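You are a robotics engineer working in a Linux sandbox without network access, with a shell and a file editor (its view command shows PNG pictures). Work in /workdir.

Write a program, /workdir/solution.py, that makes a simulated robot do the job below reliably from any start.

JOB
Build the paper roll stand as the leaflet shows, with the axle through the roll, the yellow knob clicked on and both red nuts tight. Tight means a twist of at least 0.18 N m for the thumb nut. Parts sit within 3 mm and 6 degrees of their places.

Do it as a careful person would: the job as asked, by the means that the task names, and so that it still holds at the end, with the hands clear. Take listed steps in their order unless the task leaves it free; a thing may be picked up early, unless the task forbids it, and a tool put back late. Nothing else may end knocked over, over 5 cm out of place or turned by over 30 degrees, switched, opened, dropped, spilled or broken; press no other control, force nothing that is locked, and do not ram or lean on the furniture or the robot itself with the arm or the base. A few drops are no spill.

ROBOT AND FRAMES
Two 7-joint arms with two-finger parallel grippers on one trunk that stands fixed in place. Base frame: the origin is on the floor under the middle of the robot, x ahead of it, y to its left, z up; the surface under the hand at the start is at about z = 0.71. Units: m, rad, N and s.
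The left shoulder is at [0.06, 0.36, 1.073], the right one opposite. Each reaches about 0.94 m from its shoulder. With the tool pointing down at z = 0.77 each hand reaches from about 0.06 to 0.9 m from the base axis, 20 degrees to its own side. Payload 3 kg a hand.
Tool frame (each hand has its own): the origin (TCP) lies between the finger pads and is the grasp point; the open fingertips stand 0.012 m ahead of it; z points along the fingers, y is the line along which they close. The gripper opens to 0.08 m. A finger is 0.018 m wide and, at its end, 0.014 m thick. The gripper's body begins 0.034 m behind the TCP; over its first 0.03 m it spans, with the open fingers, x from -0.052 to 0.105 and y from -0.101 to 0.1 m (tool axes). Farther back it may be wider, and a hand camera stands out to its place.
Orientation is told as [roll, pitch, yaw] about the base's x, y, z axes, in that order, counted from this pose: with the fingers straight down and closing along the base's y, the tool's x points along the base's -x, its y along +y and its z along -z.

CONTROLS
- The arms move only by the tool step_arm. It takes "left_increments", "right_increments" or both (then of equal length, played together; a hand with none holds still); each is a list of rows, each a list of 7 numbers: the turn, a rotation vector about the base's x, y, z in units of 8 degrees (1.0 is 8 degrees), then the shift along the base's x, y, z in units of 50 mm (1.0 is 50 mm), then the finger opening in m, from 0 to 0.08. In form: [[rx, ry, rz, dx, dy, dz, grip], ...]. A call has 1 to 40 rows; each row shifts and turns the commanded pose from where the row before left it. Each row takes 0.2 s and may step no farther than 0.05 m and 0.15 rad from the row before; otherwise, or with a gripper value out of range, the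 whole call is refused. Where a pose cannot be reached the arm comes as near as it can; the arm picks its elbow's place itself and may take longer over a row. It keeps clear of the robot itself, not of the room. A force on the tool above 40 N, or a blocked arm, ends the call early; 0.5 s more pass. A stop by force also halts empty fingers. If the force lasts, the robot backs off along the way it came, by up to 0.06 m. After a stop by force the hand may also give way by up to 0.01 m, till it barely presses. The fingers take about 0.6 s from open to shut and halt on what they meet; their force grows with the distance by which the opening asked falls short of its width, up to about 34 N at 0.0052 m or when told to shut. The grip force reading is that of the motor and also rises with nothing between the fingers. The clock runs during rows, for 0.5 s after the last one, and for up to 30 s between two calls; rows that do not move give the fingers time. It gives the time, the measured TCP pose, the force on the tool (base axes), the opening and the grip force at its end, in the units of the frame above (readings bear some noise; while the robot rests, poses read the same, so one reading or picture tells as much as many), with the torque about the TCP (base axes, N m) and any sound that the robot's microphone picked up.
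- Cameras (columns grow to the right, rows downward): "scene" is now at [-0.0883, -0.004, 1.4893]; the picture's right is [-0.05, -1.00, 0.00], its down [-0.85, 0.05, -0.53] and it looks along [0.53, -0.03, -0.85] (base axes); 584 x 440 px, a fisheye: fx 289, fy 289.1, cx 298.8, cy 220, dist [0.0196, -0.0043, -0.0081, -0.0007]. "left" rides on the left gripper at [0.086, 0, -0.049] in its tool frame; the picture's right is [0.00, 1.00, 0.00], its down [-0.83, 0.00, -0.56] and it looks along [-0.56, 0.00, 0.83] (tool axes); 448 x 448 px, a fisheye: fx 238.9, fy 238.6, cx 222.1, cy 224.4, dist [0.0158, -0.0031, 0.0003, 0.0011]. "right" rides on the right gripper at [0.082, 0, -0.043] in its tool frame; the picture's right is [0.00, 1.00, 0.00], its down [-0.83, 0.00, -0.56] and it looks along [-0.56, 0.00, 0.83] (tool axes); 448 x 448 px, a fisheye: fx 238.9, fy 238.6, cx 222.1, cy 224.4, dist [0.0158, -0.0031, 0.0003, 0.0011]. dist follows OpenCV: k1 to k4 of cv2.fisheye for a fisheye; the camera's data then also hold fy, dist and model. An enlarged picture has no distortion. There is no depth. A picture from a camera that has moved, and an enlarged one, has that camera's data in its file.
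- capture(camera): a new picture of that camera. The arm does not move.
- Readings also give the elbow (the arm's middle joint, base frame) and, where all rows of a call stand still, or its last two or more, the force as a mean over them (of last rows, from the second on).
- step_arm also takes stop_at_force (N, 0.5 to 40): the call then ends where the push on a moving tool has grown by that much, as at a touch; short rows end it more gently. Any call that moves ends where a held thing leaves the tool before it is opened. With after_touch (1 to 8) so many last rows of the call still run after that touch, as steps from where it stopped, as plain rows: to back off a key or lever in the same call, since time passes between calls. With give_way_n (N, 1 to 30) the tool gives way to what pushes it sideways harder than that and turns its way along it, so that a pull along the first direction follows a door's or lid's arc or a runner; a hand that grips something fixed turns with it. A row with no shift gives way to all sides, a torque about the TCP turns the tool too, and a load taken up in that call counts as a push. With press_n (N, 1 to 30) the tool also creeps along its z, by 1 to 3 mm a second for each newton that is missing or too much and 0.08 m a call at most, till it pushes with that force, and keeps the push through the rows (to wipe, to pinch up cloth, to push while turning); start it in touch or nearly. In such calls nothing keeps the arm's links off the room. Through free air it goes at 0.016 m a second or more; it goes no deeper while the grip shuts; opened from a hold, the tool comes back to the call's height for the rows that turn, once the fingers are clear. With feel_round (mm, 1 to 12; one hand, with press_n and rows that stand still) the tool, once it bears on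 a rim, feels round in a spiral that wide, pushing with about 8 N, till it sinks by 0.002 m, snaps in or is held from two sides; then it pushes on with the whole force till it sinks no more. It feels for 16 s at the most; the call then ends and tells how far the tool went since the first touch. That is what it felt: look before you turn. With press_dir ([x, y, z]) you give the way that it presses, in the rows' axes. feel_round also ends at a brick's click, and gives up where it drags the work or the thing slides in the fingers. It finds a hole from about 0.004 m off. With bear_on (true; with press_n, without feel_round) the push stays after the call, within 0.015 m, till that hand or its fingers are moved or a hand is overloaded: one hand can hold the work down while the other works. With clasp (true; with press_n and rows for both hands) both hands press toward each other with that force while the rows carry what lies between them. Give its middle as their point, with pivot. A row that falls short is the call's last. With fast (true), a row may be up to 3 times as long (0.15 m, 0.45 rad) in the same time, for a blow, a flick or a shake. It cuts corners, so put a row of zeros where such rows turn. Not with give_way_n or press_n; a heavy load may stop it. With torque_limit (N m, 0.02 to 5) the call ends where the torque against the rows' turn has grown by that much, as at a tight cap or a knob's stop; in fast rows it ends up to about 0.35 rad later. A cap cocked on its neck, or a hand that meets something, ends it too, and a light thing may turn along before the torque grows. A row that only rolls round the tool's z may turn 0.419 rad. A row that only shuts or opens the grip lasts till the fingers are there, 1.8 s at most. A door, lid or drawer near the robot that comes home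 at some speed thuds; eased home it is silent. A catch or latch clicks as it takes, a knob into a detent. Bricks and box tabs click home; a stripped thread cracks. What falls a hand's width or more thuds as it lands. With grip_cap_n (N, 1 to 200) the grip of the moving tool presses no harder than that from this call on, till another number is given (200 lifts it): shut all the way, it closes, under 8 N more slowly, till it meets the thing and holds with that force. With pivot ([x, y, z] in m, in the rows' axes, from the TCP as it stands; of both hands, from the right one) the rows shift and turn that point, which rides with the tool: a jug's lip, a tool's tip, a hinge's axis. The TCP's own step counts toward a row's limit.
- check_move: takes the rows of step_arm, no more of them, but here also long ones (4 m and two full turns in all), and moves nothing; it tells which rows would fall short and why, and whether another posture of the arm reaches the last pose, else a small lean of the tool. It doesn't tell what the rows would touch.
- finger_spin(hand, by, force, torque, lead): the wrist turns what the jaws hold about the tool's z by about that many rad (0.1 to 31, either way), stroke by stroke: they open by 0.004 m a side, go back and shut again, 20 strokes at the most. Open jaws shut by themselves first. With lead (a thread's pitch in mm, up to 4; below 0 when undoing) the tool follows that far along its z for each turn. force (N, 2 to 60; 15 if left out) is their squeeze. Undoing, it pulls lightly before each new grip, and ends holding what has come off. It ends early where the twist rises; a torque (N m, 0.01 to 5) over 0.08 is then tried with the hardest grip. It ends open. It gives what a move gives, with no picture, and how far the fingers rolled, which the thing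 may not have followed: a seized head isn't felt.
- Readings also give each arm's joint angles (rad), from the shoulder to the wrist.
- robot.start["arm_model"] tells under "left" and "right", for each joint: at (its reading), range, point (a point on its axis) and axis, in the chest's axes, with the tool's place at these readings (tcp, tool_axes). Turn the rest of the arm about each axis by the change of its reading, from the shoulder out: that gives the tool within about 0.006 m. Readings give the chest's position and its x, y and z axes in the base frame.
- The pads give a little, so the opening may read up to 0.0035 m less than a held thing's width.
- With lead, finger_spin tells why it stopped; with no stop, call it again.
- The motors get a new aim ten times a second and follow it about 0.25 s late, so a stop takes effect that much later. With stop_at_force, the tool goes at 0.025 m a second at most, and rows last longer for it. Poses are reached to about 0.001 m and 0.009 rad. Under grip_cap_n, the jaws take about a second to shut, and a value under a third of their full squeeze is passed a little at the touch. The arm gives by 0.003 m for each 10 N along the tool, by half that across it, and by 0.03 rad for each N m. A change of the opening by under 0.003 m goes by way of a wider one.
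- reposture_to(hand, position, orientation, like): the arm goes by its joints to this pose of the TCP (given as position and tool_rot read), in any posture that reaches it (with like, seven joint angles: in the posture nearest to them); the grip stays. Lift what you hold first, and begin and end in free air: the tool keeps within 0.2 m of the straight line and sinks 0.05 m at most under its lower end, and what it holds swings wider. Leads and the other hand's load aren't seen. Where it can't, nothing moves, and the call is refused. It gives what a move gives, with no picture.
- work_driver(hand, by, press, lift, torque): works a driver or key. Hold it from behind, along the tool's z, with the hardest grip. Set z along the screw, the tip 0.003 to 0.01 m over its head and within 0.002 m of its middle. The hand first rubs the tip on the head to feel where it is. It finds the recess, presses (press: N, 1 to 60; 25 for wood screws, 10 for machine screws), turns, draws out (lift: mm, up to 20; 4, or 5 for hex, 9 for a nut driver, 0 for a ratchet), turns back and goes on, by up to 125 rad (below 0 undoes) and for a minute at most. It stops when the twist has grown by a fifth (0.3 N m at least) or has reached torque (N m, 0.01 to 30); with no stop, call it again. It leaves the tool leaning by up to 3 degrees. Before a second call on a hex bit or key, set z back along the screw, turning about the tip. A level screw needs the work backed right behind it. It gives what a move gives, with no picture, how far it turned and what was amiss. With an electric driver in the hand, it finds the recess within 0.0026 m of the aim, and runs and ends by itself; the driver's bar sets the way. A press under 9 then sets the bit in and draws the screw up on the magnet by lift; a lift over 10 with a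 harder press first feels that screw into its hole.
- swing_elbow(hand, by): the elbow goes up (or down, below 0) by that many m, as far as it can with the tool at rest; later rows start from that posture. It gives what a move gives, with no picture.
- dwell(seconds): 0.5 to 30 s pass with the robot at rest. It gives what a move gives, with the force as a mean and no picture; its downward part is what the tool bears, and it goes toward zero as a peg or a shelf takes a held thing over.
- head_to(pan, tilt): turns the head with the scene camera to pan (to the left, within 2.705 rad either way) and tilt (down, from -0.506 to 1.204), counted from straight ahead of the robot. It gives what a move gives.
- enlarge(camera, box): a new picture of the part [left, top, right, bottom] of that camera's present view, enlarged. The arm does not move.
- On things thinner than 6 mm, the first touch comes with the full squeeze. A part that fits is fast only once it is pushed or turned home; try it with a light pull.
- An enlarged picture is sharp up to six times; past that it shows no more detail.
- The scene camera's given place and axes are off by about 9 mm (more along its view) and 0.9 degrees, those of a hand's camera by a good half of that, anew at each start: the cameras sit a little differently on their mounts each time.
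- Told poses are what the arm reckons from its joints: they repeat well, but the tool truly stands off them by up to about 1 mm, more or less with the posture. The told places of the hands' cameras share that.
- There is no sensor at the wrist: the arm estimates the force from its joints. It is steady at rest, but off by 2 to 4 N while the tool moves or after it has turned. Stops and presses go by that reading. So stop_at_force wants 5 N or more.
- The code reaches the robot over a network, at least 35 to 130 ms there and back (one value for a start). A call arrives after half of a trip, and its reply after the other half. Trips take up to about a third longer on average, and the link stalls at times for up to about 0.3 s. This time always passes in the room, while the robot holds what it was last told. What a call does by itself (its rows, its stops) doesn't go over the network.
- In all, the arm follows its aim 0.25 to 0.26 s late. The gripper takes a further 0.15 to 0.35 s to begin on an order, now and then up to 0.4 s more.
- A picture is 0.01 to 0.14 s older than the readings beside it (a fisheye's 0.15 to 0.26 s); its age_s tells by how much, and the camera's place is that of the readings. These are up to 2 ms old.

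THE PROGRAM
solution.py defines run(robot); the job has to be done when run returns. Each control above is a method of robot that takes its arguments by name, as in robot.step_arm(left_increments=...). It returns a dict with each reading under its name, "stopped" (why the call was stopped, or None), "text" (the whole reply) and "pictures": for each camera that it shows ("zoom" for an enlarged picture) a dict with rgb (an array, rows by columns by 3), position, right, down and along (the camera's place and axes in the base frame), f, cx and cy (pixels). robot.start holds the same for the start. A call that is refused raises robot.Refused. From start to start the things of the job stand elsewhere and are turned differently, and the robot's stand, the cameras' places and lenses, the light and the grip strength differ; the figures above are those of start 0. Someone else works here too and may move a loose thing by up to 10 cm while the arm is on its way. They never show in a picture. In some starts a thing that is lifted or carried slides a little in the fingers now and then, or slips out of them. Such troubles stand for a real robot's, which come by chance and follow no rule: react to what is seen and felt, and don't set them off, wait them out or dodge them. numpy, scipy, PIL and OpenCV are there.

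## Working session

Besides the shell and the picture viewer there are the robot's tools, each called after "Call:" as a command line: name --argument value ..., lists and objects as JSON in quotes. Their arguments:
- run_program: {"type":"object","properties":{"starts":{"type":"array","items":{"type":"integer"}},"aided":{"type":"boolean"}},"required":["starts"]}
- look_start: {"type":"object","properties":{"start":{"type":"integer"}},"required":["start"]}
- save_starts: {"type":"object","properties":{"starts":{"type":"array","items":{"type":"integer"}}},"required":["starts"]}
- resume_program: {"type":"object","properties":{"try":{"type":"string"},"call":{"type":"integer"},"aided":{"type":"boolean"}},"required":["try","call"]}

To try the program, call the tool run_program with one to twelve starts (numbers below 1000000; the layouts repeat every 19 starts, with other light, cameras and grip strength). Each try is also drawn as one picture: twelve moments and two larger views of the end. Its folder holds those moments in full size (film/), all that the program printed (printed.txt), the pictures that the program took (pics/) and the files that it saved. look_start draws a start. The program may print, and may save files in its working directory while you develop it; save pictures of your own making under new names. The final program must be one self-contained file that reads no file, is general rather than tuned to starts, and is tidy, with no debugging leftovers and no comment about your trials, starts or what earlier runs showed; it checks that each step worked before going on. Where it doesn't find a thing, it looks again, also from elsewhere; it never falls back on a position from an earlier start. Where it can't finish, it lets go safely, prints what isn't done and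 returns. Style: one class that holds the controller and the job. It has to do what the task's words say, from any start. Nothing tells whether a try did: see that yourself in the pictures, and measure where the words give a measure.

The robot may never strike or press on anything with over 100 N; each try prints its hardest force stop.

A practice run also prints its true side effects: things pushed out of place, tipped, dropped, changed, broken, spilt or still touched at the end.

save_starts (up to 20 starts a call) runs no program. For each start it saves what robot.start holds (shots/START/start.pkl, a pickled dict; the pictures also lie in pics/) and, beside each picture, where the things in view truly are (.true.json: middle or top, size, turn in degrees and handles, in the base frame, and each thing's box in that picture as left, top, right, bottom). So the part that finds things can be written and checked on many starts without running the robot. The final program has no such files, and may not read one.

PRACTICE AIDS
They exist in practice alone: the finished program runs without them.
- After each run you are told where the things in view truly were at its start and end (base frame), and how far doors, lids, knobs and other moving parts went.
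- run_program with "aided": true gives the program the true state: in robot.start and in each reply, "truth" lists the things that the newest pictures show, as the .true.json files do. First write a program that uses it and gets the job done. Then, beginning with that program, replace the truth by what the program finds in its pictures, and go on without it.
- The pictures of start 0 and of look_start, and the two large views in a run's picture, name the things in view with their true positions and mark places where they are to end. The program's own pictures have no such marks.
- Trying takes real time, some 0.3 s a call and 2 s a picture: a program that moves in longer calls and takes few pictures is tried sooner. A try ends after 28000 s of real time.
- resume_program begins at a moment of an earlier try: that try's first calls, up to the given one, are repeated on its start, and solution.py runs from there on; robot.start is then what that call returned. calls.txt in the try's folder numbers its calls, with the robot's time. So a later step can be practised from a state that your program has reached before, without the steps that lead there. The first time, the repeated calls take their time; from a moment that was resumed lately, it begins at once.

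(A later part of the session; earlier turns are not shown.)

```bash
cd /workdir && ls && wc -l src/*
```

```text
build.py
dev.py
fs.py
k1.py
kin.py
lib0.py
m1.py
m2.py
m3.py
meas.py
o1.py
o10.py
o11.py
o12.py
o13.py
o14.py
o15.py
o16.py
o2.py
o3.py
o4.py
o5.py
o6.py
o7.py
o8.py
o9.py
off.py
pics
ps.py
runs
sheet.py
shots
solution.py
src
src_v1
start0
t.py
t_survey.py
tmp
  313 src/10_head.py
  421 src/20_body.py
  220 src/30_find.py
  379 src/40_job.py
    4 src/90_run.py
 1337 total
```

```bash
cd /workdir && cat src/10_head.py src/20_body.py
```

```text
"""Builds the paper roll stand with two arms, following the leaflet's seven steps.

Every part is known by its shape. The hand cameras are calibrated on the board, parts are located by
fitting their edges to pictures, and a held part is measured against its seat before it is put in.
Poses are 4 x 4 matrices in metres; shapes are given in millimetres and angles in degrees.
"""
from functools import cache
from itertools import product
from types import SimpleNamespace

import cv2
import numpy as np
from scipy.ndimage import gaussian_filter1d, maximum_filter
from scipy.spatial.transform import Rotation

MM = 0.001
TABLE = 0.71
HANDS = ("left", "right")
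OTHER = {"left": "right", "right": "left"}
SIDE = {"left": 1, "right": -1}
OPEN = 0.08
WRIST = 150  # how far a hand turns to either side of its middle
GIVE = 0.0003  # how far the arm yields along the fingers for each newton
SEEN = 0.62  # the share of a part's edges that a picture has to bear out


# ---------------------------------------------------------------- geometry

def at(x=0.0, y=0.0, z=0.0):
    pose = np.eye(4)
    pose[:3, 3] = x, y, z
    return pose


def turn(axis, degrees):
    pose = np.eye(4)
    pose[:3, :3] = Rotation.from_euler(axis, degrees, degrees=True).as_matrix()
    return pose


def down(yaw=0.0, lean=0.0):
    """Fingers down, camera toward -x, then leaned (above 0 the camera rises) and turned."""
    return turn("z", yaw) @ turn("y", lean) @ np.diag([-1.0, 1.0, -1.0, 1.0])


def inv(pose):
    return np.linalg.inv(pose)


def carry(pose, points):
    return np.asarray(points, float) @ pose[:3, :3].T + pose[:3, 3]


def unit(vectors):
    return vectors / np.maximum(np.linalg.norm(vectors, axis=-1, keepdims=True), 1e-12)


def nudge(twist):
    """The pose made of a shift and a rotation vector."""
    pose = at(*twist[:3])
    pose[:3, :3] = Rotation.from_rotvec(twist[3:]).as_matrix()
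    return pose


def rotvec(pose):
    return Rotation.from_matrix(pose[:3, :3]).as_rotvec()


def apart(a, b):
    """Distance and angle between two poses."""
    return np.linalg.norm(a[:3, 3] - b[:3, 3]), np.degrees(np.linalg.norm(rotvec(inv(a) @ b)))


def wrap(degrees):
    return (degrees + 180.0) % 360.0 - 180.0


def yaw_of(pose):
    return np.degrees(np.arctan2(pose[1, 0], pose[0, 0]))


def level(pose):
    """The same place and heading with the z axis upright."""
    return at(*pose[:3, 3]) @ turn("z", yaw_of(pose))


def raised(pose, height):
    return at(z=height - pose[2, 3]) @ pose


def doubt(x, y, z, roll, pitch, yaw):
    """Standard deviations of a pose along and about its own axes, from mm and degrees."""
    return np.r_[np.array([x, y, z]) * MM, np.radians([roll, pitch, yaw])]


# ---------------------------------------------------------------- shapes

def box(x0, x1, y0, y1, z0, z1, hole=False):
    low, high = np.array([x0, y0, z0]) * MM, np.array([x1, y1, z1]) * MM
    return SimpleNamespace(middle=(low + high) / 2, half=np.abs(high - low) / 2, axis=None, hole=hole)


def rod(axis, start, end, radius, offset=(0, 0, 0), hole=False):
    middle, half = np.array(offset, float), np.full(3, float(radius))
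    middle[axis], half[axis] = (start + end) / 2, (end - start) / 2
    return SimpleNamespace(middle=middle * MM, half=half * MM, axis=axis, hole=hole, radius=radius * MM)


def tray(length, width):
    x, y = length / 2, width / 2
    return [box(-x, x, -y, y, 0, 11), box(5 - x, x - 5, 5 - y, y - 5, 4, 11, hole=True)]


def hand_solids(opening):
    """The hand's camera, the gripper and the wrist in the tool frame."""
    y = opening / MM / 2
    solids = [box(75, 107, -15, 15, -72, -34), box(-20, 20, -102, 102, -108, -37), box(-9, 9, -100, 100, -37, -34),
              box(-52, -32, -17, 17, -80, -45), rod(2, -260, -108, 46)]
    for s in (-1, 1):
        solids += [box(-9, 9, s * y, s * (y + 14), -6, 12), box(-10, 10, s * (y + 8), s * (y + 20), -18, -6),
                   box(-10.5, 10.5, s * (y + 12), s * (y + 26), -34, -18)]
    return solids


def shape(colour, rest, period, solids):
    """rest: usual height of the shape's origin over the table; period: the turn that maps it on itself."""
    return SimpleNamespace(colour=colour, rest=rest * MM, period=period, solids=solids)


# Long parts lie along their x axis and are gripped along y. Origins: the middle of the board's top, a side
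# piece's shoulder, the inner face of the axle's head, the roll's middle, and the underside of all others.
SLOT_X, SLOT_Y, STUD_X, STUD_Y = 115, 35, 125, -52
SHAPES = {
    "board": shape("wood", 20, 360, [box(-150, 150, -75, 75, -20, 0)] + [
        solid for s in (-1, 1) for solid in (
            box(s * SLOT_X - 6.5, s * SLOT_X + 6.5, SLOT_Y - 20.5, SLOT_Y + 20.5, -16, 0, hole=True),
            rod(2, 0, 22, 3, (s * STUD_X, STUD_Y, 0)))]),
    "fork": shape("teal", 10, 360, [box(-14.8, 0, -20, 20, -5.9, 5.9), box(0, 81.8, -27, 27, -5.9, 5.9),
                                    box(81.8, 93.7, -20, 20, -5.9, 5.9), box(39, 94, -6.5, 6.5, -6, 6, hole=True)]),
    "axle": shape("wood", 19, 360, [rod(0, -20, -17, 11), rod(0, -17, 0, 14), rod(0, 0, 260, 6)]),
    "roll": shape("white", 32, 180, [rod(0, -105, 105, 28), rod(0, -105, 105, 11, hole=True)]),
    "knob": shape("yellow", 0, 0, [rod(2, 0, 18, 14), rod(2, 18, 21, 11)]),
    "ledge": shape("white", 11, 180, [box(-135, 135, -29, 29, 0, 10)] + [
        solid for s in (-1, 1) for solid in (
            box(s * SLOT_X - 7, s * SLOT_X + 7, -21, 21, 0, 10, hole=True), box(-98, 98, s * 23, s * 29, 10, 16))]),
    "bar": shape("teal", 11, 180, [box(-140, 140, -11, 11, 0, 10)] + [
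        rod(2, 0, 10, 3.8, (s * STUD_X, 0, 0), hole=True) for s in (-1, 1)]),
    "nut": shape("red", 0, 0, [rod(2, 0, 4, 7.5), rod(2, 4, 16, 13.7), rod(2, 0, 16, 3.25, hole=True)]),
    "large tray": shape("black", 0, 180, tray(330, 310)),
    "small tray": shape("black", 0, 180, tray(210, 220)),
}
AXLE, AXLE_Z, AXLE_X = 0.261, 0.045, 0.124  # the shaft's length and height, and the places of head and knob
LEDGE_Z, PRONG_Z, STUD_Z = 0.082, 0.094, 0.022  # heights over the board
FORKS, SMALL = ("fork1", "fork2"), ("knob", "nut1", "nut2")
STROKES = {"right": (55, -17), "left": (17, -55)}  # the hand's turns at its stud that keep it off the stand
BOARD, LYING, LOOSE = doubt(3, 3, 0.3, 0.1, 0.1, 1), doubt(3, 3, 2, 1, 1, 2), doubt(3, 3, 3, 3, 3, 3)
UPRIGHT, ALONG = doubt(3, 3, 0.6, 0.1, 0.1, 0.1), doubt(2, 0.5, 0.5, 0.1, 0.1, 0.1)
HELD, SLID = doubt(2, 1.2, 2, 0.5, 1.5, 0.5), doubt(5, 1, 5, 0.3, 7, 0.3)  # in the axes of the holding tool
ENDS = [[-SLOT_X * MM, 0, 0], [SLOT_X * MM, 0, 0]]
YAWS = sorted(range(-180, 180, 15), key=abs)
FORK_GRASPS = [at(0.077) @ turn("y", -90) @ turn("z", yaw) for yaw in (180, 0)]


def shape_of(name):
    return SHAPES[name.rstrip("12")]


def centre_of(name):
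    ends = np.array([solid.middle + s * solid.half for solid in shape_of(name).solids for s in (-1, 1)])
    return (ends.min(0) + ends.max(0)) / 2


def span(solid, origin, rays):
    """Where rays enter and leave a box or rod; entry lies beyond exit for a miss."""
    start = origin - solid.middle
    safe = np.where(np.abs(rays) < 1e-9, 1e-9, rays)
    a, b = (-solid.half - start) / safe, (solid.half - start) / safe
    enter, leave = np.minimum(a, b).max(1), np.maximum(a, b).min(1)
    if solid.axis is not None:
        flat = np.arange(3) != solid.axis
        s, d = start[flat], safe[:, flat]
        square = (d * d).sum(1)
        middle = -(d @ s) / square
        reach = middle ** 2 - (s @ s - solid.radius ** 2) / square
        half = np.sqrt(np.maximum(reach, 0))
        enter = np.maximum(enter, np.where(reach > 0, middle - half, np.inf))
        leave = np.minimum(leave, middle + half)
    return enter, leave


def cast(solids, origin, targets):
    """How far the rays from origin toward the targets go before they meet the solids."""
    rays = unit(targets - origin)
    enter, leave = np.array([span(solid, origin, rays) for solid in solids]).transpose(1, 0, 2)
    hole = np.array([solid.hole for solid in solids])
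    first = np.where(hole[:, None], leave, enter)
    within = (first[:, None] + 1e-6 > enter) & (first[:, None] + 1e-6 < leave)
    return np.where(within[:, ~hole].any(1) & ~within[:, hole].any(1) & (first > 0), first, 9.0).min(0)


def distance(solids, points):
    """Signed distance of points from the solids."""
    result = np.full(len(points), np.inf)
    for solid in sorted(solids, key=lambda s: s.hole):
        offset = points - solid.middle
        over = np.abs(offset) - solid.half
        if solid.axis is not None:
            radial = np.linalg.norm(np.delete(offset, solid.axis, 1), axis=1) - solid.radius
            over = np.c_[over[:, solid.axis], radial]
        gap = np.linalg.norm(np.maximum(over, 0), axis=1) + np.minimum(over.max(1), 0)
        result = np.maximum(result, -gap) if solid.hole else np.minimum(result, gap)
    return result


def outline(solids, eye=(1, 1, 1), step=0.006):
    """Points on the solids' edges and the steps between them, with the flanks of rods as seen from eye."""
    points, directions = [], []

    def line(middle, axis, half):
        count = int(np.clip(2 * half / step, 3, 250))
        steps = np.linspace(-1, 1, count) * max(half - 0.0015, half * 0.4)
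        points.append(middle + np.outer(steps, np.eye(3)[axis]))
        directions.append(np.tile(np.eye(3)[axis] * 2 * half / count, (count, 1)))

    for solid in solids:
        if solid.axis is None:
            for axis in range(3):
                for signs in ((-1, -1), (-1, 1), (1, -1), (1, 1)):
                    line(solid.middle + np.insert(signs, axis, 0) * solid.half, axis, solid.half[axis])
            continue
        along, u, v = np.roll(np.eye(3), -solid.axis, 0)
        angles = np.linspace(0, 2 * np.pi, int(np.clip(2 * np.pi * solid.radius / step, 16, 120)), endpoint=False)
        ring = np.outer(np.cos(angles), u) + np.outer(np.sin(angles), v)
        for s in (-1, 1):
            points.append(solid.middle + s * solid.half * along + solid.radius * ring)
            directions.append(np.cross(along, ring) * solid.radius * angles[1])
        eu, ev = (eye - solid.middle) @ u, (eye - solid.middle) @ v
        if not solid.hole and np.hypot(eu, ev) > solid.radius and solid.half[solid.axis] > 0.002:
            for angle in np.arctan2(ev, eu) + np.array([-1, 1]) * np.arccos(solid.radius / np.hypot(eu, ev)):
                flank = solid.middle + solid.radius * (np.cos(angle) * u + np.sin(angle) * v)
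                line(flank, solid.axis, solid.half[solid.axis])
    return np.vstack(points), np.vstack(directions)


@cache
def points_of(name):
    return outline(shape_of(name).solids)[0]


def visible_edges(solids, eye, points, directions):
    """Those edge points that show from eye: place, direction, sideways direction and whether on the
    silhouette, where the sideways direction points away from the part."""
    reach = np.linalg.norm(points - eye, axis=1)
    across = np.cross(directions, points - eye)
    facing = np.linalg.norm(across, axis=1) / reach / np.linalg.norm(directions, axis=1)
    across = unit(across)
    step = 0.0003
    middle, plus, minus = (cast(solids, eye, points + s * step * across) for s in (0, 1, -1))
    silhouette = (plus > 8) != (minus > 8)
    crease = (plus < 8) & (minus < 8) & (np.abs(plus + minus - 2 * reach) > step)
    keep = (silhouette | crease) & (middle > reach - 0.0005) & (facing > 0.05)
    keep &= np.minimum(plus, minus) < reach + 0.004
    across[minus > 8] *= -1
    return points[keep], directions[keep], across[keep], silhouette[keep]


# ---------------------------------------------------------------- pictures

def project(lens, camera, points):
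    """Pixels of base-frame points; points far off the axis land outside the picture."""
    local = carry(inv(camera), points)
    if "dist" in lens:
        radius = np.maximum(np.hypot(local[:, 0], local[:, 1]), 1e-9)
        angle = np.arctan2(radius, local[:, 2])
        scale = angle * np.polyval([*lens["dist"][::-1], 1.0], np.minimum(angle, 1.2) ** 2) / radius
    else:
        scale = 1 / np.maximum(local[:, 2], 1e-4)
    return local[:, :2] * scale[:, None] * [lens["f"], lens.get("fy", lens["f"])] + [lens["cx"], lens["cy"]]


def in_picture(lens, camera, points):
    pixels = project(lens, camera, points)
    lit = "dist" not in lens or np.linalg.norm(pixels - [lens["cx"], lens["cy"]], axis=1) < 245
    return ((pixels > 4) & (pixels < 443)).all(1) & lit


def sample(image, pixels):
    pixels = pixels.astype(np.float32)
    return cv2.remap(image, pixels[..., 0], pixels[..., 1], cv2.INTER_LINEAR, borderMode=cv2.BORDER_REPLICATE)


def ramp(value, low, high):
    return np.clip((value - low) / (high - low), 0, 1)


def likeness(rgb, colour):
    """How much each pixel looks like a part's colour, from 0 to 1."""
    hue, saturation, value = cv2.split(cv2.cvtColor(rgb.astype(np.float32) / 255, cv2.COLOR_RGB2HSV))
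    if colour == "white":
        return ramp(saturation, 0.42, 0.28) * ramp(value, 0.2, 0.4)
    if colour == "black":
        return ramp(value, 0.42, 0.22)
    middle, width, pale = {"wood": (32, 14, 0.24), "teal": (186, 22, 0.36),
                           "red": (2, 13, 0.5), "yellow": (50, 9, 0.6)}[colour]
    return (ramp(np.abs(wrap(hue - middle)), width + 7, width) * ramp(saturation, pale - 0.09, pale + 0.09)
            * ramp(saturation * value, 0.03, 0.07))


def contrast_image(rgb):
    """Brightness and colour channels in which a step counts alike in light and in shade."""
    light = np.log(cv2.GaussianBlur(rgb.astype(np.float32), (0, 0), 0.7) + 40)
    return light @ np.array([[0.33, 1.0, -0.5], [0.33, 0.0, 1.0], [0.33, -1.0, -0.5]], np.float32)


class StandBuilder:
    """The controller and the job."""

    def __init__(self, robot):
        self.robot = robot
        self.reading = robot.start
        self.lens = {hand: robot.start["pictures"][hand] for hand in HANDS}
        self.aim = {hand: self.tool(hand) for hand in HANDS}
        self.mount = {hand: inv(self.tool(hand)) @ self.told_camera(self.lens[hand]) for hand in HANDS}
        self.correction = {hand: np.eye(4) for hand in HANDS}
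        self.grip = {hand: OPEN for hand in HANDS}
        self.held = {hand: None for hand in HANDS}
        self.in_hand = {}  # each held part's pose in the tool frame
        self.taken_at = {}  # the tool pose at which it was gripped
        self.entry = {}  # the tool pose from which it is being put in
        self.where = {}
        self.mounted = {}  # part: what it sits on, and its pose on that
        self.doubted = set()
        self.evidence = []

    # ------------------------------------------------------------ moving

    def tool(self, hand):
        angles = np.degrees(self.reading[hand + "_tool_rot"])
        return at(*self.reading[hand + "_position"]) @ turn("xyz", angles) @ down()

    def opening(self, hand):
        return self.reading[hand + "_opening"]

    def lost(self, hand):
< truncated lines 345-490 >

    def push(self, hand):
        """The force with which the tool presses along its fingers."""
        return -np.dot(self.reading[hand + "_contact_force"], self.tool(hand)[:3, 2])

    # ------------------------------------------------------------ seeing

    @staticmethod
    def told_camera(picture):
        pose = at(*picture["position"])
        pose[:3, :3] = Rotation.from_matrix(np.c_[picture["right"], picture["down"], picture["along"]]).as_matrix()
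        return pose

    def camera(self, view):
        return view.told @ self.correction[view.hand]

    def facing(self, hand, point, reach, yaw, tilt):
        """The tool pose whose camera looks at point from reach away, tilt off the vertical."""
        pose = down(yaw, 34 - tilt)
        camera = pose @ self.mount[hand] @ self.correction[hand]
        return at(*(point - reach * camera[:3, 2] - camera[:3, 3])) @ pose

    def look(self, hand, points=None, margin=0.012):
        """A picture by a hand's camera, enlarged around the points if they are close enough together."""
        picture = None
        if points is not None:
            lens, camera = self.lens[hand], self.tool(hand) @ self.mount[hand] @ self.correction[hand]
            pixels = np.clip(project(lens, camera, points), 0, 447)
            pad = margin * lens["f"] / np.linalg.norm(points - camera[:3, 3], axis=1).min()
            half = max(np.ptp(pixels, axis=0).max() / 2 + pad, 38)
            if half < 150:
                middle = np.clip((pixels.min(0) + pixels.max(0)) / 2, half, 447 - half)
                frame = [int(v) for v in (*(middle - half), *(middle + half))]
                picture = self.robot.enlarge(camera=hand, box=frame)["pictures"]["zoom"]
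        if picture is None:
            picture = self.robot.capture(camera=hand)["pictures"][hand]
        rgb = np.asarray(picture["rgb"])
        return SimpleNamespace(
            hand=hand, lens=picture, told=self.told_camera(picture), rgb=rgb,
            contrast=contrast_image(rgb), hands=[(hand_solids(self.opening(h)), self.tool(h), h) for h in HANDS])

    def corners(self, name):
        return carry(self.where[name], points_of(name))

    @staticmethod
    def unhidden(view, camera, points, name, poses):
        """Which points of a part are hidden neither by a hand nor by another part."""
        clear = np.ones(len(points), bool)
        eye = camera[:3, 3]
        screens = [(solids[1:] if hand == view.hand else solids, pose, 0.0012)
                   for solids, pose, hand in view.hands]
        screens += [(shape_of(other).solids, pose, 0.0004) for other, pose in poses.items()
                    if other != name and "tray" not in other]
        reach = np.linalg.norm(points - eye, axis=1)
        for solids, pose, margin in screens:
            grown = [SimpleNamespace(**{**vars(s), "half": s.half + (-margin if s.hole else margin)}) for s in solids]
            if not any(s.hole for s in solids):
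                solids = grown
            clear &= cast(solids, carry(inv(pose), eye), carry(inv(pose), points)) > reach - margin
        return clear

    def edge_evidence(self, view, camera, name, poses, frame, search):
        """For each edge point of a part: the picture's edges across it, and how it shifts with frame and camera."""
        form, pose = shape_of(name), poses[name]
        eye = carry(inv(pose), camera[:3, 3])
        framed = in_picture(view.lens, camera, carry(pose, points_of(name)))
        if framed.sum() < 4:
            return None
        spacing = 5 * np.median(np.linalg.norm(points_of(name)[framed] - eye, axis=1)) / view.lens["f"]
        local, along = outline(form.solids, eye, min(spacing, 0.005))
        inside = in_picture(view.lens, camera, carry(pose, local))
        local, along, across, silhouette = visible_edges(form.solids, eye, local[inside], along[inside])
        keep = self.unhidden(view, camera, carry(pose, local), name, poses)
        if keep.sum() < 4:
            return None
        local, along, across, silhouette = local[keep], along[keep], across[keep], silhouette[keep]
        points = carry(pose, local)
        pixels = project(view.lens, camera, points)
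        slope = np.stack([project(view.lens, camera, points + 1e-5 * axis) - pixels for axis in np.eye(3)], 2) / 1e-5
        tangent = np.einsum("nij,nj->ni", slope, along @ pose[:3, :3].T)
        length, tangent = np.minimum(np.linalg.norm(tangent, axis=1) / 4, 1), unit(tangent)
        normal = tangent[:, ::-1] * [1, -1]
        pull = np.einsum("ni,nij->nj", normal, slope)
        outward = np.sign(np.einsum("nj,nj->n", pull, across @ pose[:3, :3].T))[:, None]
        normal, pull = normal * outward, pull * outward
        scale = np.linalg.norm(pull, axis=1)

        reach = int(np.clip(search * np.median(scale), 5, 70)) + 3
        offsets = np.arange(-reach, reach + 0.25, 0.5)
        lines = pixels[:, None] + offsets[:, None] * normal[:, None]
        profile = sum(sample(view.contrast, lines + k * tangent[:, None]) for k in (-1.5, 0, 1.5)) / 3
        step = np.linalg.norm(gaussian_filter1d(profile, 1.4, axis=1, order=1), axis=2) * 2
        before, after = np.roll(step, 1, 1), np.roll(step, -1, 1)
        peak = (step > before) & (step >= after) & (np.abs(offsets) < reach - 2)
        peak &= ((lines > 1) & (lines < 446)).all(2)
        places = offsets + 0.25 * (after - before) / np.maximum(2 * step - before - after, 1e-9)
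        strength = peak * step ** 2 / (step ** 2 + 0.025 ** 2)
        strength *= step / np.maximum(maximum_filter(step, (1, 9)), 1e-9)
        like = likeness(sample(view.rgb, lines), form.colour)
        inner, outer = np.roll(like, 4, 1), np.roll(like, -4, 1)
        beyond = 1 - 0.6 * outer * (form.colour not in ("white", "black"))
        strength *= np.where(silhouette[:, None], (0.15 + 0.85 * inner) * beyond, 0.6 * np.maximum(inner, outer))

        by_part, by_camera = pull @ frame[:3, :3], pull @ camera[:3, :3]
        return SimpleNamespace(
            view=view, name=name, seen=keep.mean() * framed.mean(), pixels=pixels, scale=scale, silhouette=silhouette,
            length=length, offsets=offsets, places=np.where(peak, places, 0), strength=strength,
            filled=like[silhouette, 2 * reach - 5], facing=(pull @ pose[:3, :2] / scale[:, None]) ** 2,
            part=np.c_[by_part, np.cross(carry(inv(frame), points), by_part)],
            camera=-np.c_[by_camera, np.cross(carry(inv(camera), points), by_camera)])

    @staticmethod
    def best_guess(evidence, spread, blur):
        """The most promising of many poses drawn around the expected one."""
        draws = np.random.default_rng(0).normal(size=(2500, 6)) * np.linspace(0, 1.3, 2500)[:, None] ** 0.5
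        score = -0.0012 * (draws ** 2).sum(1) * (1 + sum(e.length.sum() for e in evidence))
        for e in evidence:
            width = max(blur * np.median(e.scale), 1.0) * 2
            table = gaussian_filter1d(e.strength, width, axis=1, mode="constant") * width * 2.5
            index = np.rint(((draws * spread) @ e.part.T - e.offsets[0]) * 2).astype(int)
            score += np.minimum(table, 1)[np.arange(len(table)), np.clip(index, 0, len(e.offsets) - 1)] @ e.length
        return draws[score.argmax()] * spread

    def fit(self, views, spreads, search=0.008, calibrate=False):
        """Adjusts the poses of parts, within their spreads, until their edges lie on those of the pictures.

        The first view sets the frame, the others may be off a little; calibrate adjusts the cameras' mounts too.
        A held part is adjusted about its tool's axes. Returns for each part the share of its edges borne out."""
        poses = dict(self.where)
        spreads = dict(spreads)
        names = list(spreads)
        frames = {**poses, **{name: self.tool(hand) for hand, name in self.held.items()}}
        for view in views:
            spreads[id(view)] = doubt(1, 1, 1, 0.2, 0.2, 0.2) * (0.4 if calibrate else 0.01 if view is views[0] else 1)
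            if calibrate:
                spreads[view.hand] = doubt(5, 5, 15, 0.8, 0.8, 0.8)
        slot = {key: slice(6 * i, 6 * i + 6) for i, key in enumerate(spreads)}
        prior = np.concatenate(list(spreads.values()))
        total = np.zeros(len(prior))
        for stage, blurs in enumerate((np.geomspace(search / 2.5, search / 6, 6),
                                       np.geomspace(search / 5, 0.0005, 7), np.geomspace(0.0006, 0.0002, 5))):
            evidence = []
            self.follow(poses, names)
            for view in views:
                camera = self.camera(view) @ nudge(total[slot[id(view)]] + (calibrate and total[slot[view.hand]]))
                evidence += filter(None, (self.edge_evidence(view, camera, name, poses, frames[name] @ nudge(
                    total[slot[name]]), search / (1, 2, 5)[stage]) for name in names))
            self.evidence = evidence
            if not evidence:
                return dict.fromkeys(names, 0.0)
            change = np.zeros(len(prior))
            if stage == 0 and not calibrate:
                blurs = blurs[3:]
                for name in names:
                    change[slot[name]] = self.best_guess([e for e in evidence if e.name == name],
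                                                         spreads[name], search / 6)
            for blur in blurs:
                matrix, vector = np.diag(prior ** -2.0), -total * prior ** -2.0
                for e in evidence:
                    slopes = np.zeros((len(e.scale), len(prior)))
                    slopes[:, slot[e.name]], slopes[:, slot[id(e.view)]] = e.part, e.camera
                    if calibrate:
                        slopes[:, slot[e.view.hand]] = e.camera
                    width = np.maximum(blur * e.scale, 0.9)
                    votes = e.strength * np.exp(-0.5 * ((e.places - (slopes @ change)[:, None]) / width[:, None]) ** 2)
                    e.trust = votes.sum(1) / (votes.sum(1) + 0.08)
                    target = (votes * e.places).sum(1) / (votes.sum(1) + 1e-12)
                    weight = e.trust * e.length / (0.6 * width) ** 2 * min(1.0, 80 / e.length.sum())
                    matrix += slopes.T @ (slopes * weight[:, None])
                    vector += slopes.T @ (weight * target)
                change = np.linalg.solve(matrix, vector)
            total += change
            for name in names:
                poses[name] = frames[name] @ nudge(total[slot[name]]) @ inv(frames[name]) @ self.where[name]
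        self.where.update(self.follow(poses, names))
        for hand in {view.hand for view in views if calibrate}:
            self.correction[hand] = self.correction[hand] @ nudge(total[slot[hand]])
        for hand, name in self.held.items():
            if name in names:
                self.in_hand[hand] = inv(self.tool(hand)) @ self.where[name]
        return {name: self.agreement([e for e in evidence if e.name == name]) for name in names}

    def follow(self, poses, loose=()):
        """Puts each part that sits in or on another where that one is."""
        for name, (carrier, seat) in self.mounted.items():
            if name not in (*loose, *self.held.values()) and carrier in poses:
                poses[name] = poses[carrier] @ seat
        return poses

    @staticmethod
    def agreement(evidence):
        """The share of edges that are borne out; it counts less if those that face one way are not."""
        def share(weigh, benefit=0.0):
            weights = [e.length * weigh(e) for e in evidence]
            borne = sum(e.trust @ w for e, w in zip(evidence, weights))
            return (borne + benefit) / (sum(w.sum() for w in weights) + benefit + 0.5)

        weakest = min(share(lambda e: e.facing[:, axis], 2.0) for axis in (0, 1))
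        return min((share(lambda e: 1) + share(lambda e: e.silhouette)) / 2, weakest + 0.15)

    def candidates(self, view, name, occupied):
        """Likely poses of a lying part, from a top view made of the picture; occupied tests for taken places."""
        form, cell, middle, reach = shape_of(name), 0.003, view.told[:2, 3] + [0.1, 0], 0.45
        above = np.array([0.0003, 0.0002, 3.0])
        points, along, across, silhouette = visible_edges(form.solids, above, *outline(form.solids, above, cell))
        length = np.linalg.norm(along[:, :2], axis=1)
        edge, rim = length / length.sum(), length * silhouette / (length * silhouette).sum()
        top, centre = np.median(points[:, 2]), centre_of(name) * [1, 1, 0]
        points = points - centre
        extent = np.linalg.norm(points[:, :2], axis=1).max() + 0.012
        ticks = np.arange(-(reach + extent), reach + extent, cell)
        x, y = np.meshgrid(middle[0] + ticks, middle[1] + ticks)
        ground = np.stack([x, y, np.full_like(x, TABLE + form.rest + top)], 2)
        camera = self.camera(view)
        pixels = project(view.lens, camera, ground.reshape(-1, 3)).reshape(*x.shape, 2)
        seen = ((pixels > 2) & (pixels < 445)).all(2).astype(np.float32)
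        soft = max(0.35 * cell * view.lens["f"] / (camera[2, 3] - TABLE), 0.3)
        contrast = sample(cv2.GaussianBlur(view.contrast, (0, 0), soft), pixels)
        gx, gy = (cv2.Sobel(contrast, cv2.CV_32F, *order, scale=0.125) for order in ((1, 0), (0, 1)))
        power = (gx ** 2 + gy ** 2).sum(2) + 0.03 ** 2
        layers = [cv2.GaussianBlur(layer * seen, (0, 0), 0.8) for layer in (
            (gx ** 2 - gy ** 2).sum(2) / power, 2 * (gx * gy).sum(2) / power,
            likeness(sample(view.rgb, pixels), form.colour))]

        half = int(extent / cell)
        best, best_yaw = np.full(x.shape, -9.0, np.float32), np.zeros(x.shape)
        for yaw in np.arange(0, form.period or 1, 2 if extent > 0.11 else 5):
            spot, normal = carry(turn("z", yaw), points)[:, :2], carry(turn("z", yaw), across)[:, :2]
            kernels = np.zeros((3, 2 * half + 1, 2 * half + 1), np.float32)
            marks = [(0, 0, (normal[:, 0] ** 2 - normal[:, 1] ** 2) * edge),
                     (1, 0, 2 * normal[:, 0] * normal[:, 1] * edge), (2, -0.004, rim), (2, 0.006, -0.6 * rim)]
            for layer, shift, weights in marks:
                column, row = (np.rint((spot + shift * normal) / cell).astype(int) + half).T
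                np.add.at(kernels[layer], (row, column), weights)
            score = sum(cv2.filter2D(layer, -1, kernel, borderType=cv2.BORDER_CONSTANT)
                        for layer, kernel in zip(layers, kernels))
            best_yaw[score > best] = yaw
            best = np.maximum(best, score)
        best[np.hypot(x - middle[0], y - middle[1]) > reach] = -9
        peaks = np.argwhere((best == maximum_filter(best, 7)) & (best > 0.35))
        peaks = sorted((p for p in map(tuple, peaks) if not occupied(ground[p])), key=lambda p: -best[p])[:3]
        return [at(x[p], y[p], TABLE + form.rest) @ turn("z", best_yaw[p] + flip) @ at(*-centre)
                for p in peaks for flip in (0, 180)[:1 + (form.period == 360)]]
```

```bash
cd /workdir && sed -n 25,185p src/20_body.py
```

```text
        angles = np.degrees(self.reading[hand + "_tool_rot"])
        return at(*self.reading[hand + "_position"]) @ turn("xyz", angles) @ down()

    def opening(self, hand):
        return self.reading[hand + "_opening"]

    def lost(self, hand):
        return self.held[hand] is not None and self.opening(hand) < 0.015

    def note(self, reply):
        self.reading = reply
        for hand, name in self.held.items():
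            if name:
                self.where[name] = self.tool(hand) @ self.in_hand[hand]
                self.where.update({rider: self.where[name] @ seat for rider, seat in self.riders(name).items()})
        return reply

    def riders(self, name):
        return {rider: seat for rider, (carrier, seat) in self.mounted.items() if carrier == name}

    def carried(self):
        return [part for name in self.held.values() if name for part in (name, *self.riders(name))]

    @staticmethod
    def heading(hand, pose):
        """Splits a tool pose into a turn about the vertical, unwound as the wrist allows, and a lean."""
        _, _, z, w = Rotation.from_matrix((pose @ down())[:3, :3]).as_quat()
        bearing = np.degrees(np.arctan2(pose[1, 3] - 0.36 * SIDE[hand], pose[0, 3] - 0.06))
        middle = bearing - 45 * SIDE[hand]
        yaw = middle + wrap(np.degrees(2 * np.arctan2(z, w)) - middle)
        return yaw, rotvec(pose @ down() @ turn("z", -yaw)), abs(yaw - middle)

    def legs(self, hand, start, goal, step, count=None):
        """Poses on a straight way from start to goal, at most step apart."""
        (yaw0, lean0, _), (yaw1, lean1, _) = self.heading(hand, start), self.heading(hand, goal)
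        if abs(wrap(yaw1 - yaw0)) < 25:
            yaw1 = yaw0 + wrap(yaw1 - yaw0)
        angle = np.radians(abs(yaw1 - yaw0)) + np.linalg.norm(lean1 - lean0)
        count = count or int(max(apart(start, goal)[0], angle * 0.3) / step) + 1
        return [nudge(np.r_[start[:3, 3] + t * (goal[:3, 3] - start[:3, 3]), lean0 + t * (lean1 - lean0)])
                @ down(yaw0 + t * (yaw1 - yaw0)) for t in np.arange(1, count + 1) / count]

    def route(self, hand, goals, step):
        poses = [self.aim[hand]]
        for goal in goals:
            poses += self.legs(hand, poses[-1], goal, step)
        return poses[1:]

    def rows(self, hand, poses):
        rows, before = [], self.aim[hand]
        for pose in poses:
            rows.append([*(np.degrees(rotvec(pose @ inv(before))) / 8).tolist(),
                         *((pose[:3, 3] - before[:3, 3]) / 0.05).tolist(), float(self.grip[hand])])
            before = pose
        return rows

    def play(self, routes, **options):
        """Runs the hands along their poses together; tells whether nothing stopped them."""
        length = max(map(len, routes.values()))
        for first in range(0, length, 40):
            part = {hand: (poses + poses[-1:] * length)[first:min(first + 40, length)]
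                    for hand, poses in routes.items()}
            rows = {hand + "_increments": self.rows(hand, poses) for hand, poses in part.items()}
            stopped = self.note(self.robot.step_arm(**rows, **options))["stopped"]
            for hand, poses in part.items():
                self.aim[hand] = self.tool(hand) if stopped else poses[-1]
            if "left the tool" in (stopped or "") or any(map(self.lost, HANDS)):
                raise RuntimeError("a part slipped out of the fingers")
            if stopped:
                return False
        return True

    def move(self, hand, *goals, speed=0.2, settle=2):
        """A move through free air; it has to arrive."""
        poses = self.route(hand, goals, speed * 0.2)
        arrived = self.play({hand: poses + poses[-1:] * settle})
        off, angle = apart(self.tool(hand), goals[-1])
        if arrived and settle and 1 < max(off / 0.001, angle) < 15:
            self.aim[hand] = self.tool(hand)
            arrived = self.play({hand: self.route(hand, goals[-1:], 0.02) + [goals[-1]] * 2})
            off, angle = apart(self.tool(hand), goals[-1])
        if not arrived or off > 0.004 or angle > 2.5:
            self.aim[hand] = self.tool(hand)
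            raise RuntimeError(f"the {hand} hand did not arrive ({self.reading['stopped'] or 'it fell short'})")

    def reaches(self, hand, *goals):
        """Whether the hand can follow a way through these poses."""
        step = 0.04
        while len(poses := self.route(hand, goals, step)) > 40:
            step *= 1.3
        return "fall short" not in self.robot.check_move(**{hand + "_increments": self.rows(hand, poses)})["text"]

    def set_grip(self, hand, opening):
        self.grip[hand] = opening
        self.play({hand: [self.aim[hand]] * 3})

    def hull(self, hand, pose):
        """Points on a hand and on what it holds, with the tool at that pose."""
        points = outline(hand_solids(self.opening(hand)), step=0.008)[0]
        if name := self.held[hand]:
            load = [carry(seat, points_of(part)) for part, seat in {name: at(), **self.riders(name)}.items()]
            points = np.vstack([points, carry(self.in_hand[hand], np.vstack(load))])
        return carry(pose, points)

    def clearance(self, hand, pose, ignore=()):
        """How near a hand and what it holds would come to the parts that lie around."""
        points, solids = self.hull(hand, pose), hand_solids(self.opening(hand))
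        other = OTHER[hand]
        gaps = [points[:, 2].min() - TABLE + 0.01,
                distance(hand_solids(self.opening(other)), carry(inv(self.tool(other)), points)).min() - 0.01]
        for name, place in self.where.items():
            if name not in (*ignore, *self.carried()) and apart(place, pose)[0] < 0.5:
                gaps += [distance(shape_of(name).solids, carry(inv(place), points)).min(),
                         distance(solids, carry(inv(pose), self.corners(name))).min()]
        return min(gaps)

    def way_over(self, hand, goal):
        """Up, across above everything on the table, and down to the goal."""
        start = self.aim[hand]
        if apart(start, goal)[0] < 0.02 and apart(start, goal)[1] < 10:
            return [goal]
        top = max([self.corners(name)[:, 2].max() for name in self.where if name not in self.carried()]
                  + [TABLE + 0.06])
        hang = max(pose[2, 3] - self.hull(hand, pose)[:, 2].min() for pose in self.legs(hand, start, goal, 0, 4))
        return [raised(pose, max(top + hang + 0.025, pose[2, 3])) for pose in (start, goal)] + [goal]

    def go(self, hand, goal):
        self.entry.pop(hand, None)
        self.move(hand, *self.way_over(hand, goal))

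    def park(self, hand):
        home = at(0.42, 0.36 * SIDE[hand], TABLE + 0.35) @ down(0, 15)
        if apart(self.aim[hand], home)[0] > 0.005:
            self.go(hand, home)

    def choose(self, hand, poses, ignore=(), room=0.004):
        """The index of the first pose that the hand can take up clear of things, else of the clearest one."""
        poses = {i: pose for i, pose in enumerate(poses) if self.heading(hand, pose)[2] < WRIST}
        gaps = {i: min(self.clearance(hand, pose, ignore), room) for i, pose in poses.items()}
        for i in sorted(gaps, key=lambda i: -gaps[i])[:16]:
            if gaps[i] > -0.002 and self.reaches(hand, *self.way_over(hand, poses[i])):
                return i
        raise RuntimeError(f"the {hand} hand has no way to get there")

    def creep(self, hand, goal, speed=0.02, force=9):
        """A slow move that ends at a touch; tells whether it got there untouched."""
        return self.play({hand: self.route(hand, [goal], speed * 0.2) + [goal]}, stop_at_force=force)

    def press(self, hand, force, seconds=2.0, way=(), **options):
        """Pushes along the fingers, on a way and then at rest, and eases off where the tool has got to."""
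        way = [self.aim[hand], *way]
        self.play({hand: way + way[-1:] * int(seconds * 5)}, press_n=force, **options)
        self.aim[hand] = self.tool(hand) @ at(z=self.push(hand) * GIVE)

    def push(self, hand):
        """The force with which the tool presses along its fingers."""
        return -np.dot(self.reading[hand + "_contact_force"], self.tool(hand)[:3, 2])

    # ------------------------------------------------------------ seeing

    @staticmethod
```

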